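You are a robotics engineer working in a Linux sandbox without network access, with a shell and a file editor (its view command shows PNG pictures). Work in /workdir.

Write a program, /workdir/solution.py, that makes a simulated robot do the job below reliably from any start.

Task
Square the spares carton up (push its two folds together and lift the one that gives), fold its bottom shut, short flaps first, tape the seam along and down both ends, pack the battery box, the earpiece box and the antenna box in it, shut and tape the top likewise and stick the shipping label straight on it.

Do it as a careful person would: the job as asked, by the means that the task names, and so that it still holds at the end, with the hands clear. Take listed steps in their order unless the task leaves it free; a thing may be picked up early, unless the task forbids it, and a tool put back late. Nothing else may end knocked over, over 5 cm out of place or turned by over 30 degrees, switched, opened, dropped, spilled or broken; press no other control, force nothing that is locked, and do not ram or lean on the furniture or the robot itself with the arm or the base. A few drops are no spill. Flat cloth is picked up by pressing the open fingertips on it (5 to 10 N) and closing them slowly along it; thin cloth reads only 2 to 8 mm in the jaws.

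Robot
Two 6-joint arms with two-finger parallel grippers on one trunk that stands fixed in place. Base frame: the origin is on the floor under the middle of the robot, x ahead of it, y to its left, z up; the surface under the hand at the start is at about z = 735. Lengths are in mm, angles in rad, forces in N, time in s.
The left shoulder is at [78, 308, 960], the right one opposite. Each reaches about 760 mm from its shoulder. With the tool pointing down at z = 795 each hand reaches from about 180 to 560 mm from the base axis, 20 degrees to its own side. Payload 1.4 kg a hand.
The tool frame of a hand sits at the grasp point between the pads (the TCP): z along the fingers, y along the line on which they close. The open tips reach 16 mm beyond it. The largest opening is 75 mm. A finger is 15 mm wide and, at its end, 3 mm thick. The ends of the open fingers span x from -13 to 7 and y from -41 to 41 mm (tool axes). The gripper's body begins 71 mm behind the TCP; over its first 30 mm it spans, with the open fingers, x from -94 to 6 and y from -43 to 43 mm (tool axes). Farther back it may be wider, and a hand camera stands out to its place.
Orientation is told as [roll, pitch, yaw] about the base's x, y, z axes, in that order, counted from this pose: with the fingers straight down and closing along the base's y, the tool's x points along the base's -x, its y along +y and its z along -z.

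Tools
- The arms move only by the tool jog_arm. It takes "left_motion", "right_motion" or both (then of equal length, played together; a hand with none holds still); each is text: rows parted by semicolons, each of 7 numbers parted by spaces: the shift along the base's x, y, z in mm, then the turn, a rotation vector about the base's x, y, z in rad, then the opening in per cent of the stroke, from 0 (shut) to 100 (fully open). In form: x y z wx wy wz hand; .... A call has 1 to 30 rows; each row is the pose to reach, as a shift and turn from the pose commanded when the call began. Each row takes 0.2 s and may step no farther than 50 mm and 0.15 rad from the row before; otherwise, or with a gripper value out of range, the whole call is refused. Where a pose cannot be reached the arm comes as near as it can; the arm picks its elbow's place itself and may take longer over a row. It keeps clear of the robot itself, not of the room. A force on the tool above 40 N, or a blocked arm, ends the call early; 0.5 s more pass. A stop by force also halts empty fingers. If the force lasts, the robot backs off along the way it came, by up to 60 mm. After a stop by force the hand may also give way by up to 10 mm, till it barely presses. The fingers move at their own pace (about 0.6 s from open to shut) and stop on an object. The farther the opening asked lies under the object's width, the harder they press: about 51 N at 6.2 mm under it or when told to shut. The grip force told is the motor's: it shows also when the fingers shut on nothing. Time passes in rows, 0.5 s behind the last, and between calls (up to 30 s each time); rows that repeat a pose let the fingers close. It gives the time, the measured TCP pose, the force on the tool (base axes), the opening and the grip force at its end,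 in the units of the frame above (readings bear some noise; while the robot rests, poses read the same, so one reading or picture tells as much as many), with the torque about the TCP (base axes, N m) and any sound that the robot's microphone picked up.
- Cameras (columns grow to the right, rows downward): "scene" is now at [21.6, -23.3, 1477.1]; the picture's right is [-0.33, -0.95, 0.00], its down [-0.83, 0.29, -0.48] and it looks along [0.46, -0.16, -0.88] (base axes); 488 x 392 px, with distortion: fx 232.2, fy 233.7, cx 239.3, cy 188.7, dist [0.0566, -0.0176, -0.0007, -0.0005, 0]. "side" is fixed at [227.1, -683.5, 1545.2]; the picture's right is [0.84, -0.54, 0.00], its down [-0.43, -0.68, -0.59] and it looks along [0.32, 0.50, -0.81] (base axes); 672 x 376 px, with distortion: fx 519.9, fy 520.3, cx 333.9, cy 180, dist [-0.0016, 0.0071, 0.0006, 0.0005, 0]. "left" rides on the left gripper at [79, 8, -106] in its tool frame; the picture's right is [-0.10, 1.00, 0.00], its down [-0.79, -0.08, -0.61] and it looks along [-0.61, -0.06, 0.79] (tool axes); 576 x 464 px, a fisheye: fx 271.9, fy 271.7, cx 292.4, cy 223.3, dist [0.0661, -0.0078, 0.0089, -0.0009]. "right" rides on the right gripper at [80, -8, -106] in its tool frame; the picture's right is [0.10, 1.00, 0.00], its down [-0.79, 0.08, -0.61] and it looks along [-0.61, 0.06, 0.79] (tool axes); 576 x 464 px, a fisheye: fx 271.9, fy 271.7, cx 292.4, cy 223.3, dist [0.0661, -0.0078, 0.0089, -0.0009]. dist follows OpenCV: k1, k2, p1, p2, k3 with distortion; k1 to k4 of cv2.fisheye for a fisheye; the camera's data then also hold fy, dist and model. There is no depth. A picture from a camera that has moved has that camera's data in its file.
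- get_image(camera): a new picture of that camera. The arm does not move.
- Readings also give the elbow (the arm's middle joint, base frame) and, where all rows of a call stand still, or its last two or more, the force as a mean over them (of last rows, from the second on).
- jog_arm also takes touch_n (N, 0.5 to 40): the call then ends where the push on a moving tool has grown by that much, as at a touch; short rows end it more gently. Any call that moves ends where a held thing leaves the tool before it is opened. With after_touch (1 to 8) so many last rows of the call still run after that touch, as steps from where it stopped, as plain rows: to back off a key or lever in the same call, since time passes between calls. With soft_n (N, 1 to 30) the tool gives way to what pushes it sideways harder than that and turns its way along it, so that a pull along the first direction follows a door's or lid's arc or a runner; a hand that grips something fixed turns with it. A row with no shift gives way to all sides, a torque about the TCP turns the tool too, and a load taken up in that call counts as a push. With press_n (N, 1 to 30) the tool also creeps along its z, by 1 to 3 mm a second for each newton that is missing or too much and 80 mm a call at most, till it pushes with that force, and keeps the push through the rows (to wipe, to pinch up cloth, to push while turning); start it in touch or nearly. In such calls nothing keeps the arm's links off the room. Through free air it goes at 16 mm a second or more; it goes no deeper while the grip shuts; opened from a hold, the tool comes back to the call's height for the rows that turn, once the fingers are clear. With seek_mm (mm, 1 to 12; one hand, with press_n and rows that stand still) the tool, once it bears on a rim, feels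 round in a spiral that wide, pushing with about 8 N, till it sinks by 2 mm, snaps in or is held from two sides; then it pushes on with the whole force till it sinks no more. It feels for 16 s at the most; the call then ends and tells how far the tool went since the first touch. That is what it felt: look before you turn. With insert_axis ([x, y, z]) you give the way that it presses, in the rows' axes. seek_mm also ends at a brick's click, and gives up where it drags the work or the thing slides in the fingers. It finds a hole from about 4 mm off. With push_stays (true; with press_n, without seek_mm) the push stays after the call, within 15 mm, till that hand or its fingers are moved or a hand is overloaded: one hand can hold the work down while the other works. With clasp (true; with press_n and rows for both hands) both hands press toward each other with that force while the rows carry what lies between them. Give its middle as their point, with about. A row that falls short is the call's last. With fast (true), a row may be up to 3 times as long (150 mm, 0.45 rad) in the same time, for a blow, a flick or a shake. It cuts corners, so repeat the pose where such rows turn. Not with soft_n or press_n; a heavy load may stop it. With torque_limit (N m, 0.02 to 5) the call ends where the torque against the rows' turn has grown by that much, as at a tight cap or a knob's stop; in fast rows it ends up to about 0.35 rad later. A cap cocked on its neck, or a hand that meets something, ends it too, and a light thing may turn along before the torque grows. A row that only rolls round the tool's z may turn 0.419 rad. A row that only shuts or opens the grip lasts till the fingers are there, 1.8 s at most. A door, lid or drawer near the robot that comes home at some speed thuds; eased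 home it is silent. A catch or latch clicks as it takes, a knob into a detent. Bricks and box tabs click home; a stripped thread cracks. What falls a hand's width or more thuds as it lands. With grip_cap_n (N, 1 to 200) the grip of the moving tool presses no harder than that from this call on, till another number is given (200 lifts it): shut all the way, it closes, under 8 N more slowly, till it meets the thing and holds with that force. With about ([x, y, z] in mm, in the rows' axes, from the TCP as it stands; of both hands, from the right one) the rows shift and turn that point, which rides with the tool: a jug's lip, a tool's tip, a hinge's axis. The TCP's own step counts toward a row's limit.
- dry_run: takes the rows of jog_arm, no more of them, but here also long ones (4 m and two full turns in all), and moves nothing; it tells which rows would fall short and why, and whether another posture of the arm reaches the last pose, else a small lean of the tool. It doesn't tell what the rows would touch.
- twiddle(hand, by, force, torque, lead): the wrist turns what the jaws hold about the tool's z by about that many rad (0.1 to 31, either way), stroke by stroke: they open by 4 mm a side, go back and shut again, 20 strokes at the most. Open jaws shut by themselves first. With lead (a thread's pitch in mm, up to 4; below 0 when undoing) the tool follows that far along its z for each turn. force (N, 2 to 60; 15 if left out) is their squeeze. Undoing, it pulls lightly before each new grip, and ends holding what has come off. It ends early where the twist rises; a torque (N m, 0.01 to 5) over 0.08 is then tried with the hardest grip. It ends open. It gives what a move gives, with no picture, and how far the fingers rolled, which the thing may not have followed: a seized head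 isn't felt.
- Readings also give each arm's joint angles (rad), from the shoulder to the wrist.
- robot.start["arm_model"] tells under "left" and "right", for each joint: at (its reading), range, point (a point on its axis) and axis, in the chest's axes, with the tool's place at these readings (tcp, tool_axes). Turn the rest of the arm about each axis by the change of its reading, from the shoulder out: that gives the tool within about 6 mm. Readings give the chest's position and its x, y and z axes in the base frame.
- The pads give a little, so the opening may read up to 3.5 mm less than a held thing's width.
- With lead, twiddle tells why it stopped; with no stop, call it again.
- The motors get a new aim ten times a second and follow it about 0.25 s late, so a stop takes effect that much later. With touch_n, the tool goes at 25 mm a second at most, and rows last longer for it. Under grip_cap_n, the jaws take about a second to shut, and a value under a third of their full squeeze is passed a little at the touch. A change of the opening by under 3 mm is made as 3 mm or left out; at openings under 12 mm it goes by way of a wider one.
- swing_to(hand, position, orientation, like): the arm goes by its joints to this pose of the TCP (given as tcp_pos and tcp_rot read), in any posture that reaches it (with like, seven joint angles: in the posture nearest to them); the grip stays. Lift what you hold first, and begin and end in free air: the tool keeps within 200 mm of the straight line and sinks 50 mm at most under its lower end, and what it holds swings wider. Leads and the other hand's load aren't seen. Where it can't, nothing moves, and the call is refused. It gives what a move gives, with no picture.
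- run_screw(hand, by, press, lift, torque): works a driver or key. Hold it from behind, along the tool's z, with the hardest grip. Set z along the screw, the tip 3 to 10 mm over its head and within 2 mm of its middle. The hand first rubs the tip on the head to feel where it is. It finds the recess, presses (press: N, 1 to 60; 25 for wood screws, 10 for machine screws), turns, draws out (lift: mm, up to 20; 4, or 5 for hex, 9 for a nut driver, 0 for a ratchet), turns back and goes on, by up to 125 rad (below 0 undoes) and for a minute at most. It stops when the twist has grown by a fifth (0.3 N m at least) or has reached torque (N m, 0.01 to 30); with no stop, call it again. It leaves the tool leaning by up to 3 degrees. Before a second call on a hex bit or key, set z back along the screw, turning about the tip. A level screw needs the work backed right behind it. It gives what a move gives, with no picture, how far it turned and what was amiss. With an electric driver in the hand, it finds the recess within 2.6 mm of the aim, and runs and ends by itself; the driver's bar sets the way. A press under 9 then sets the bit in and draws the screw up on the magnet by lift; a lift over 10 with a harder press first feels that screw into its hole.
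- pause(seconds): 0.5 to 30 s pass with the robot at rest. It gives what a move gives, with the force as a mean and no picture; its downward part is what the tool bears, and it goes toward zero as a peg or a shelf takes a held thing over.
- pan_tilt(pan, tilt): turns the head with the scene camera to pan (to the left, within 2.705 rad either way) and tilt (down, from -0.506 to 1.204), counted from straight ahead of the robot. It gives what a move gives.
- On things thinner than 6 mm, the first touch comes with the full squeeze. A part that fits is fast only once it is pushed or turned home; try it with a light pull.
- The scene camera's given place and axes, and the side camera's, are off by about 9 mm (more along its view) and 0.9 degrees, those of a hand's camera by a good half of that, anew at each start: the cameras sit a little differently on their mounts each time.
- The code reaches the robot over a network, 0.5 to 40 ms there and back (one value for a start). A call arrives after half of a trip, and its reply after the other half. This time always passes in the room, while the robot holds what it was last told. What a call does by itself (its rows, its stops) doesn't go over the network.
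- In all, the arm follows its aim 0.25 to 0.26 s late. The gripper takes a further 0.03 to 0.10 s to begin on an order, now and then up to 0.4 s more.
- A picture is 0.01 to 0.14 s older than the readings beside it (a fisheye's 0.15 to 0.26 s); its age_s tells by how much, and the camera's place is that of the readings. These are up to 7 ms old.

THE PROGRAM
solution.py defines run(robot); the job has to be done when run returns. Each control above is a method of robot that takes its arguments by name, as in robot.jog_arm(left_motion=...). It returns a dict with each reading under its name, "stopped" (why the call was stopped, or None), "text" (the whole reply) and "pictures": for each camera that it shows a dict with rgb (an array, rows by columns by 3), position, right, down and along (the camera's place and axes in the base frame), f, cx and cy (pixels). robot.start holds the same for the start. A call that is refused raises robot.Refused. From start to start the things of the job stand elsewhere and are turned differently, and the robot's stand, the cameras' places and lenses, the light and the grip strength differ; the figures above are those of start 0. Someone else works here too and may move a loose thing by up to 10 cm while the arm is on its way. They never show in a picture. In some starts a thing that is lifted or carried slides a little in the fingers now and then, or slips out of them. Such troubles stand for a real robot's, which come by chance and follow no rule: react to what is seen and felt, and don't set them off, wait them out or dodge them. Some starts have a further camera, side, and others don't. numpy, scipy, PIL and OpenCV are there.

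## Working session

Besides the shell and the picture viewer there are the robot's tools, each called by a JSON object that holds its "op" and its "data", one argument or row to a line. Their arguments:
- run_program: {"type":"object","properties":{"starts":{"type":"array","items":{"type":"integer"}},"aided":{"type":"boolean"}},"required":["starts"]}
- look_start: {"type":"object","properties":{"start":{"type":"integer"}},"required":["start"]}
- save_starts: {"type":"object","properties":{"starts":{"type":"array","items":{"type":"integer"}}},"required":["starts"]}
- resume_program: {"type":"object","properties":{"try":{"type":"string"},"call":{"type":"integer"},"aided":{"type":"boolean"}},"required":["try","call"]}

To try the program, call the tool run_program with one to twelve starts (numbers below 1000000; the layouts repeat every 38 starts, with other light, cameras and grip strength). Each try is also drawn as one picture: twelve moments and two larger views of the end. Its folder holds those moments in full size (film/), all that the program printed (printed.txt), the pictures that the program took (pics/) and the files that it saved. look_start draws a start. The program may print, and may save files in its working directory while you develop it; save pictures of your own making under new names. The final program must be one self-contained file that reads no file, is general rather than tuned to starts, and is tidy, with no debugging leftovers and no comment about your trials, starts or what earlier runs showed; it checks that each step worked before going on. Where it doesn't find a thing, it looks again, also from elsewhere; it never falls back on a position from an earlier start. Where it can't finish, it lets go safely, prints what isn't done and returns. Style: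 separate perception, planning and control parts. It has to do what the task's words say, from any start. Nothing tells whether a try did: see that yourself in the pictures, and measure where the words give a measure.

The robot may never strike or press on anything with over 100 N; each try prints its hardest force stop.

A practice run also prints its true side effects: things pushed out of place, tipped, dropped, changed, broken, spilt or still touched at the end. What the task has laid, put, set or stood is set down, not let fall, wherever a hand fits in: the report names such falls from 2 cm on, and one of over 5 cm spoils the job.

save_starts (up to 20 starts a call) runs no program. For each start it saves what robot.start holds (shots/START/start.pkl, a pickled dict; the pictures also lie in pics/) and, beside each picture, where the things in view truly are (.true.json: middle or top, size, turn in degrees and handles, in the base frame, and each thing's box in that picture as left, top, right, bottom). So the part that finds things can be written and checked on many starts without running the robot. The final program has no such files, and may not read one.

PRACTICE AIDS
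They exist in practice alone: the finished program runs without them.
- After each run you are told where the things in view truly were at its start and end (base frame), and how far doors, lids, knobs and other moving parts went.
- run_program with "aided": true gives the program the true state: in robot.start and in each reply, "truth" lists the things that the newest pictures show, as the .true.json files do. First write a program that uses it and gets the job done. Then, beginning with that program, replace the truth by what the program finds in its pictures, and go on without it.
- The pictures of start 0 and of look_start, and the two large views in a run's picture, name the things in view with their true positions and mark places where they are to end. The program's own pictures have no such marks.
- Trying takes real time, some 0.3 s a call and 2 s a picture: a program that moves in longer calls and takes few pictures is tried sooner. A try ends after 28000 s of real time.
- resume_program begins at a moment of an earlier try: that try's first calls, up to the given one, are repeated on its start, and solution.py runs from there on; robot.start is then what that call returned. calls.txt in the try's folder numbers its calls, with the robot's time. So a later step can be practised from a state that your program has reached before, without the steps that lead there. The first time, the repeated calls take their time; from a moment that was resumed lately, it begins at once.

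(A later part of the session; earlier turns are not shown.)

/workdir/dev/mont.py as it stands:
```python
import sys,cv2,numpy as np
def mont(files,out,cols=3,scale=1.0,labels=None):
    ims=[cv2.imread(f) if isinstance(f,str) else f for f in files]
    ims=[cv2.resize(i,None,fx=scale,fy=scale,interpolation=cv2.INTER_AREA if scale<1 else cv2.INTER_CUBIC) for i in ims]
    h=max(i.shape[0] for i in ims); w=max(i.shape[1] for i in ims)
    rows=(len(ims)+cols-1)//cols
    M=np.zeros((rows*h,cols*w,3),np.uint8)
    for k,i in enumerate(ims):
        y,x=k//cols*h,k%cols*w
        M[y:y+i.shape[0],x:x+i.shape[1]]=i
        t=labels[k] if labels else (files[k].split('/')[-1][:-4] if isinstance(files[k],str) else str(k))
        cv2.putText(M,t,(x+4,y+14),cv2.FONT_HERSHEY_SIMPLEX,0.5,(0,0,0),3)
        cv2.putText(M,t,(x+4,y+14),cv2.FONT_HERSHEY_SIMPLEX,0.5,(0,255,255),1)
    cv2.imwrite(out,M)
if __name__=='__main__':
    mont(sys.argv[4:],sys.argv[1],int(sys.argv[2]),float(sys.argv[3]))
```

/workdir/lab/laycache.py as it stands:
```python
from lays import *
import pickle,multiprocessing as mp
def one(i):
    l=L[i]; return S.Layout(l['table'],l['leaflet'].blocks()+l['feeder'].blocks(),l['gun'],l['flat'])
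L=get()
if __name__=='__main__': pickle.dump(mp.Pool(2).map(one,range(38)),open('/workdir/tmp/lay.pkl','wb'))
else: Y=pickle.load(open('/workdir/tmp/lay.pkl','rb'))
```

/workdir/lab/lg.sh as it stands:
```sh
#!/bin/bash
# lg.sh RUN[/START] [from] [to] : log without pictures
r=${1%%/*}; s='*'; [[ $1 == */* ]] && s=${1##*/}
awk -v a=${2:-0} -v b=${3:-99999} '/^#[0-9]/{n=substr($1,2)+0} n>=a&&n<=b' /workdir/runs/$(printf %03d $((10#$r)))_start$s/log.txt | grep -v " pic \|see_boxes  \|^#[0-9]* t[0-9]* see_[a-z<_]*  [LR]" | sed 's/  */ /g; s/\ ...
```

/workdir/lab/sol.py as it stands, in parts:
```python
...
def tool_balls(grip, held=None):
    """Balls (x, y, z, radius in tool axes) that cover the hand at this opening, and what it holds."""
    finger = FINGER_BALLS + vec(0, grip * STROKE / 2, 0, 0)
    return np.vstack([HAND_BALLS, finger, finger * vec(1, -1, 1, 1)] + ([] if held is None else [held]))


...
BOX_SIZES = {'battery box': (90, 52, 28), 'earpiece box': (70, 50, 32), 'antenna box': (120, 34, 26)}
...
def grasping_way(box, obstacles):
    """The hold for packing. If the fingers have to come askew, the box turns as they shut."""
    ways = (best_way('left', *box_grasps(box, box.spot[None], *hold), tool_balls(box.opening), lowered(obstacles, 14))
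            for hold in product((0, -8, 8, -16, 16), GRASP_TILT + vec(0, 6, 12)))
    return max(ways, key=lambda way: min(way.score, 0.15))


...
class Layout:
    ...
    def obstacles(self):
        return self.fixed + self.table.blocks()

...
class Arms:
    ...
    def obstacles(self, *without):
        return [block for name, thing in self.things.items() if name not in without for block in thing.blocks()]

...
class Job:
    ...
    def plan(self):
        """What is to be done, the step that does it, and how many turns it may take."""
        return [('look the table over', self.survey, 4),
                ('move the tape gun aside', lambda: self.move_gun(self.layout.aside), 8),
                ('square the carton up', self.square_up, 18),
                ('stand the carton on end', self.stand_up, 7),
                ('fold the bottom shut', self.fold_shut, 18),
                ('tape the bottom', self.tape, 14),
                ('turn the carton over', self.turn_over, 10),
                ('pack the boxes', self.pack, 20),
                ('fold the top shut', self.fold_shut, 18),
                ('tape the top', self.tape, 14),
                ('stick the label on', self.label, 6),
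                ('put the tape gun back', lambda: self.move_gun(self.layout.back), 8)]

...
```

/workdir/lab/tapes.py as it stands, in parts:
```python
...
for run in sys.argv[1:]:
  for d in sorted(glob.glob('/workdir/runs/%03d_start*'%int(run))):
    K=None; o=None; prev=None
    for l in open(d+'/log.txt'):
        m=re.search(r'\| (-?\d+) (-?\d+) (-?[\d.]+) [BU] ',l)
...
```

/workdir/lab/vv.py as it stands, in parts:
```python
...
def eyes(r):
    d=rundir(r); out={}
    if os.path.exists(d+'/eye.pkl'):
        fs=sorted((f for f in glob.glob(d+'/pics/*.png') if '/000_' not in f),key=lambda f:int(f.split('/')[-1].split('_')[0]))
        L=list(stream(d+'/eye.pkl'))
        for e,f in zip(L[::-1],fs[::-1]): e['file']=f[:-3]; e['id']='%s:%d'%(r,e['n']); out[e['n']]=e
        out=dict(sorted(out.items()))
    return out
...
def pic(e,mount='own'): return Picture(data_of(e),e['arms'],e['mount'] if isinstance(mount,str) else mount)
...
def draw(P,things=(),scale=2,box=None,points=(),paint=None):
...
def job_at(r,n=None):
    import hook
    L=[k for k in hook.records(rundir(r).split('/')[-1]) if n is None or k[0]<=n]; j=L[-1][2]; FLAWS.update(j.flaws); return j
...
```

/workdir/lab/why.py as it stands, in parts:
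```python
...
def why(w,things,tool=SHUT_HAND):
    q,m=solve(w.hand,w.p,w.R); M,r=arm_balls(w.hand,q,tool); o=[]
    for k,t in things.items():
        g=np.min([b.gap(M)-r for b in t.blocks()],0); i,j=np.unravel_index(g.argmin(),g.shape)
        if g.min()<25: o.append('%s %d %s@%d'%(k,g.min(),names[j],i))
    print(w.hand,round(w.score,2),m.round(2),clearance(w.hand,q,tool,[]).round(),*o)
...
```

```bash
cd /workdir; export OMP_NUM_THREADS=1 PYTHONPATH=$PYTHONPATH:lab:tmp; cat lab/tapes.py | cut -c1-200; cat > lab/climbs.py <<'E'
"""climbs.py RUN...: across offsets (read,true) at sight, before wall, on climb, on top, on descent; first passes only"""
import sys,re,glob,numpy as np
num=lambda s:[float(x) for x in re.findall(r'-?\d+\.?\d*',s)]
rows=[]
for r in sys.argv[1:]:
  for d in sorted(glob.glob('/workdir/runs/%03d_start*'%int(r))):
    cur=None; step=None; seen=set()
    for l in open(d+'/log.txt'):
        if l.startswith('== '): step=l.split()[1]
        if 'ROLLER' in l and 'seen None' not in l:
            b=[num(x) for x in re.findall(r'\[[^\]]*\]',l)]
            cur=dict(d=d[-11:].replace('start','').split('/')[-1]+'s'+step,sight=b[2][1]-b[1][1] if len(b)>2 else np.nan,free=[],climb=[],top=[],down=[])
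            if step not in seen: rows.append(cur)
            seen.add(step)
        elif l.startswith('      aim') and cur:
            b=[num(x) for x in re.findall(r'\[[^\]]*\]',l)]
            if len(b)<4: continue
            a=b[0]+[0,0]; k='climb' if a[3]<-3 else 'down' if a[3]>3 else 'top' if a[4]>5 and a[0]>-100 else 'free' if a[0]>140 else None
            if k: cur[k].append((b[1][1],b[3][1]))
for c in rows:
    print(c['d'],'sight %+.0f'%c['sight'],*['%s %+.0f/%+.0f'%(k,*np.mean(c[k],0)) for k in('free','climb','top','down') if c[k]])
for k in('free','climb','top','down'):
    v=np.array([np.mean(c[k],0) for c in rows if c[k]]); print(k,'read %.1f true %.1f sd %.1f  diff %.1f sd %.1f'%(v[:,0].mean(),v[:,1].mean(),v[:,1].std(),np.diff(v).mean(),np.diff(v).std()))
print('sight',np.nanmean([c['sight'] for c in rows]),np.nanstd([c['sight'] for c in rows]))
E
python3 lab/climbs.py 97 98
```

```text
"""tapes.py RUN..: one line per taping: carton slide in climb / descend, true roller places"""
from vv import *
for run in sys.argv[1:]:
  for d in sorted(glob.glob('/workdir/runs/%03d_start*'%int(run))):
    K=None; o=None; prev=None
    for l in open(d+'/log.txt'):
        m=re.search(r'\| (-?\d+) (-?\d+) (-?[\d.]+) [BU] ',l)
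        if m and l[0]=='#': K=np.array([float(x) for x in m.groups()]); rim=m[0][-2]
        if l[0]=='#': n=l.split()[0]; ph=re.search(r'move<(\w+)',l); ph=ph and ph[1]
        if 'ROLLER' in l: o=dict(n=n,K0=K,rim=rim,up=[],top=[],dn=[],K1=K,snap='')
        m=re.search(r'aim \[(.*?)\] read \[(.*?)\] F \[(.*?)\] true \[(.*?)\]',l)
        if m and o:
            a,r,F,t=(np.array(x.split(),float) for x in m.groups())
            if len(a)>3 and a[3]<-3: o['up'].append('%d/%d'%(t[1],t[2]))
            if len(a)>4 and a[4]>6: o['top'].append(t[1]); o['K1']=K
            if len(a)>3 and a[3]>3: o['dn'].append('%d/%d'%(t[1],t[2]))
            if 'snap' in l: o['snap']+=' snap%d'%a[2]
        if o and (l.startswith('==') or l.startswith('!!')):
            f=lambda a,b:'%dmm %d°'%(norm((a-b)[:2]),(a-b)[2])
            print(d[14:].replace('_start','/'),o['n'],o['rim'],'climb',f(o['K1'],o['K0']),*o['up'][:5],'| top %d..%d'%(min(o['top'],default=0),max(o['top'],default=0)),'| down',f(K,o['K1']),*o['dn'][:
097_0s5 sight -1 free +0/+3 climb +3/-5 top +0/+4 down -6/+12
097_0s9 sight -0 free +0/+4 climb +3/+5 top +0/+5 down -5/+2
097_18s5 sight -2 free -0/-0 climb +2/+2 top +1/+1 down -6/-5
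097_2s5 sight -1 free -0/+2 climb +2/+4 top +0/+3 down -5/-1
097_27s5 sight +2 free -1/+2 climb +7/+0
097_5s5 sight +0 free +0/+7 climb +3/+9 top -1/+6 down -6/+7
097_5s9 sight -2 free +0/+4 climb +1/+6 top -1/+6 down -7/+6
097_6s5 sight -1 free +1/+1 climb +3/+2 top +0/+2 down -6/-2
097_6s9 sight -0 free -0/+0 climb +4/+4 top -1/+2 down -6/+0
097_7s5 sight -2 free +0/+3 climb +2/+3 top -0/+3 down -7/-2
097_7s9 sight -2 free +0/+3 climb +3/+4 top -0/+4 down -6/+0
098_1s5 sight -1 free +0/+1 climb +3/+3 top +0/+2 down -6/-4
098_1s9 sight -2 free +0/+0 climb +1/+1 top -0/+1 down -6/-4
098_10s5 sight -1 free +0/+4 climb +3/+6 top -0/+6 down -7/+4
098_10s9 sight +1 free +0/+2 climb +2/+4 top -1/+6 down -7/+5
098_11s5 sight -2 free -0/+2 climb +2/-2 top +0/+3 down -6/+3
098_11s9 sight -1 free -0/+2 climb +4/+6 top -0/+2 down -6/-5
098_18s5 sight -1 free +0/+2 climb +1/+2 top +1/+2 down -6/-2
098_2s5 sight -0 free +0/+4 climb +1/+5 top +0/+4 down -5/+0
098_27s5 sight -0 free +0/+2 climb +2/-2 top +1/+2 down -8/-4
098_3s5 sight +2 free +0/+6 climb +2/+12 top -1/+3 down -6/-1
098_4s5 sight -3 free +0/+2 climb +3/+3 top +0/+2 down -7/-8
098_8s5 sight +1 free +0/+1 climb +2/+4 top +0/+2 down -6/-5
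098_8s9 sight +0 free -1/+4 climb +3/+4 top +0/+3 down -7/-5
098_9s5 sight -1 free +1/+5 climb +2/+3 top +1/+1 down -8/-6
098_9s9 sight -0 free -0/+7 climb +2/+6 top +0/+8 down -7/+1
free read 0.0 true 2.8 sd 2.0  diff 2.7 sd 2.0
climb read 2.5 true 3.4 sd 3.3  diff 0.9 sd 3.5
top read -0.0 true 3.3 sd 1.9  diff 3.3 sd 2.2
down read -6.4 true -0.5 sd 4.7  diff 5.9 sd 4.6
sight -0.6692307692307693 1.259355522225931
```

```bash
cd /workdir; export OMP_NUM_THREADS=1 PYTHONPATH=$PYTHONPATH:lab:tmp; cp -r src tmp/src_098; cat lab/why.py | cut -c1-200; grep -n "^def " lab/vv.py | cut -c1-160; W=170 lab/lg.sh 98/18 361 | head -24; python3 - <<'E'
from vv import *
from why import why
j=job_at('98/18',361); L=j.layout
print(L.packing, L.table, j.things.get('feeder'))
E
```

```text
from vv import *
names=['u1','u2','u3','elb','f0','f1','f2','f3','wrist','motor','h200','h150','h92a','h92b','cam','cam2']+['fi']*8
def why(w,things,tool=SHUT_HAND):
    q,m=solve(w.hand,w.p,w.R); M,r=arm_balls(w.hand,q,tool); o=[]
    for k,t in things.items():
        g=np.min([b.gap(M)-r for b in t.blocks()],0); i,j=np.unravel_index(g.argmin(),g.shape)
        if g.min()<25: o.append('%s %d %s@%d'%(k,g.min(),names[j],i))
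    print(w.hand,round(w.score,2),m.round(2),clearance(w.hand,q,tool,[]).round(),*o)
if __name__=='__main__':
  for run in('95/2','95/27'):
    j=job_at(run); print(j.carton,j.layout.flat,j.things['gun'],j.layout.aside,j.layout.suits(j.carton),np.round(list(j.layout.flat_scores(j.layout.flat)),2),sep='\n')
    for w in squaring_ways(j.carton,j.arms.obstacles('carton')): why(w,j.things)
9:def rundir(r):
11:def stream(f):
16:def eyes(r):
24:def data_of(e):
26:def pic(e,mount='own'): return Picture(data_of(e),e['arms'],e['mount'] if isinstance(mount,str) else mount)
27:def tr(e,name): return true_thing(S,e['truth'],name)
28:def draw(P,things=(),scale=2,box=None,points=(),paint=None):
42:def shot(i,cam='scene'):
47:def arms_of(st):
49:def shot_truth(i,cam='scene'): return {t['name']:t for t in json.load(open(glob.glob(f'/workdir/shots/{i}/pics/*{cam}.true.json')[0]))['things']}
50:def job_at(r,n=None):
53:def all_eyes(first=0):
 TAPED (-100, 0, 4) 0.25
== 7 pack the boxes @361 t655 cpu60 real649
 SEE carton 453 -66 -57.5 U sk0.3 LRFB 0 0 1 0 | true 450 -65 -58.0 U sk-1.5 LRFB 0 0 ? ?
 SEE battery box 599 130 163.3 | true 597 130 -18.0
 SEE earpiece box 582 62 164.5 | true 581 68 -17.0
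 SEE antenna box 390 141 18.4 | true 388 141 -162.0
 SEE battery box 598 129 164.6 | true 597 130 -18.0
 SEE earpiece box 584 63 163.3 | true 581 68 -17.0
 SEE antenna box 390 141 18.4 | true 388 141 -162.0
!! Trouble: the left arm has no room to take the battery box.
== 7 pack the boxes @402 t697 cpu67 real686
 SEE carton 452 -66 -57.5 U sk0.4 LRFB 0 1 1 1 | true 450 -65 -58.0 U sk-1.5 LRFB 0 0 ? ?
 SEE battery box 598 130 163.8 | true 597 130 -18.0
 SEE earpiece box 583 62 163.6 | true 581 68 -17.0
 SEE antenna box 390 141 18.2 | true 388 141 -162.0
 SEE battery box 598 130 163.6 | true 597 130 -18.0
 SEE earpiece box 582 63 163.5 | true 581 68 -17.0
 SEE antenna box 390 141 18.3 | true 388 141 -162.0
!! Trouble: the left arm has no room to take the battery box.
== 7 pack the boxes @443 t742 cpu73 real724
 SEE carton 453 -66 -57.6 U sk0.5 LRFB 0 1 1 1 | true 450 -65 -58.0 U sk-1.5 LRFB 0 0 1 ?
 SEE battery box 598 130 163.1 | true 597 130 -18.0
 SEE earpiece box 584 63 163.6 | true 581 68 -17.0
 SEE antenna box 390 141 18.4 | true 388 141 -162.0
Carton(x=450, y=-70, yaw=-54, rim=836.0, skew=0.0, left=0.0, right=0.0, front=0.0, back=0.0) Table(x=353.36469785915085, y=168.34549204296044, yaw=-0.061821460224697124) Feeder(x=720.0448193087745, y=52.03969997335711, yaw=17.400616052964445)
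```

```bash
cd /workdir; export OMP_NUM_THREADS=1 PYTHONPATH=$PYTHONPATH:lab:tmp; grep -n "SEE .* box\|^==" runs/098_start18/log.txt | sed 's/ box//; s/square the carton up//' | awk '{$1="";print}' | awk '/==/{printf "\n%s %s:",$2,$3; next}{printf " [%s %s %s %s|%s %s %s]",substr($2,1,3),$3,$4,$5,$8,$9,$10}' | cut -c1-170 | head -14; python3 - <<'E'
from vv import *
from why import why
j=job_at('98/18',402); L=j.layout; T=j.things
for n in BOX_SIZES:
    b=T[n]; th={k:v for k,v in T.items() if k!=n}
    for drop in ((),('carton',),tuple(BOX_SIZES)):
        w=grasping_way(b,j.arms.obstacles(n,*drop)); print(n,drop and drop[0],end=' '); why(w,{k:v for k,v in th.items() if k not in drop and k!='table'},tool_balls(b.opening))
e=[e for e in eyes('98/18') if e['n']>361][0]
cv2.imwrite('v/a.png',draw(pic(e),[T[k] for k in BOX_SIZES],2,(20,40,330,280)))
E
cat lab/parksim.py | cut -c1-200
```

```text
 [loo the table over|cpu0 real0 ] [bat 456 -61 163.0|454 -61 -18.0] [ear 607 -65 123.2|604 -65 -56.0] [ant 445 84 110.2|442 84 110.0] [mov the tape gun|t75 cpu12 real79] 
battery box () left -0.25 [0.5 0.6] [199. 199.] earpiece box -7 fi@1
battery box carton left -0.25 [0.5 0.6] [199. 199.] earpiece box -7 fi@1
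battery box battery box left 0.27 [0.1 0.2] [195. 195.]
earpiece box () left -0.18 [0.1 0.2] [187. 186.] feeder 24 fi@1 battery box -5 fi@1
earpiece box carton left -0.16 [0.  0.1] [181. 180.] battery box -4 fi@1
earpiece box battery box left 0.27 [0.1 0.2] [185. 185.] carton 14 cam@1
antenna box () left 0.47 [1.1 1.1] [114. 114.] carton 9 motor@1
antenna box carton left 0.97 [1.1 1.1] [114. 114.]
antenna box battery box left 0.47 [1.1 1.1] [114. 114.] carton 9 motor@1
from laycache import *
def sim(i):
    l,y=L[i],Y[i]; rnd=np.random.default_rng(i); T={k:l[k] for k in('table','leaflet','feeder')}; T['gun']=y.aside; T['carton']=l['flat']; T.update({b.name:b for b in l['boxes']}); o=[]
    obs=lambda *w:[b for k,t in T.items() if k not in w for b in t.blocks()]
    for turn in range(12):
        mv=parking_moves([T[k] for k in BOX_SIZES],y.keep_out(T['carton']),obs('table',*BOX_SIZES),y)
        if mv:
            b,g=mv[0]; w=sliding_way(b,g,obs(b.name)); sh=min((1,.7,.4),key=lambda s:norm(b.toward(g,s).world(b.local(w.p[1]))-w.p[4])); T[b.name]=b.toward(g,sh).shifted(rnd.normal(0,3,2))
            gap=box_gaps(b,b.spot+np.linspace(0.15,1,12)[:,None]*(g.spot-b.spot),obs('table',b.name)).min()
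            o.append('%s%d%s%s%s%s'%(b.name[0],norm(g.xy-b.xy),'t'*(g.yaw!=b.yaw).__int__(),'*%.1f'%sh if sh<.99 else '','(%.2f)'%w.score if w.score<.2 else '','g%d'%gap if gap<3 else ''))
        elif not y.suits(T['carton']): T['carton']=T['carton'].put(y.next_stop(T['carton'])).shifted(rnd.normal(0,5,2)); o.append('F')
        else: break
    s=squaring_line(T['carton'],obs('carton'))[1]; T['carton']=y.packing
    g=[grasping_way(T[k],obs(*list(BOX_SIZES)[:j+1])).score for j,k in enumerate(BOX_SIZES)]
    ko=min(box_gaps(T[k],T[k].spot,y.keep_out(y.flat)[:17]) for k in BOX_SIZES)
    return '%d:%s%s%s%s;'%(i,' '.join(o),' SQ%.2f'%s if s<.25 else '',' GR%.2f'%min(g) if min(g)<.15 else '',' KO%d'%ko if ko<10 else '')
if __name__=='__main__': print(*mp.Pool(2).map(sim,[int(a) for a in sys.argv[1:]] or range(38)))Traceback (most recent call last):
  File "<stdin>", line 8, in <module>
TypeError: 'int' object is not subscriptable
```

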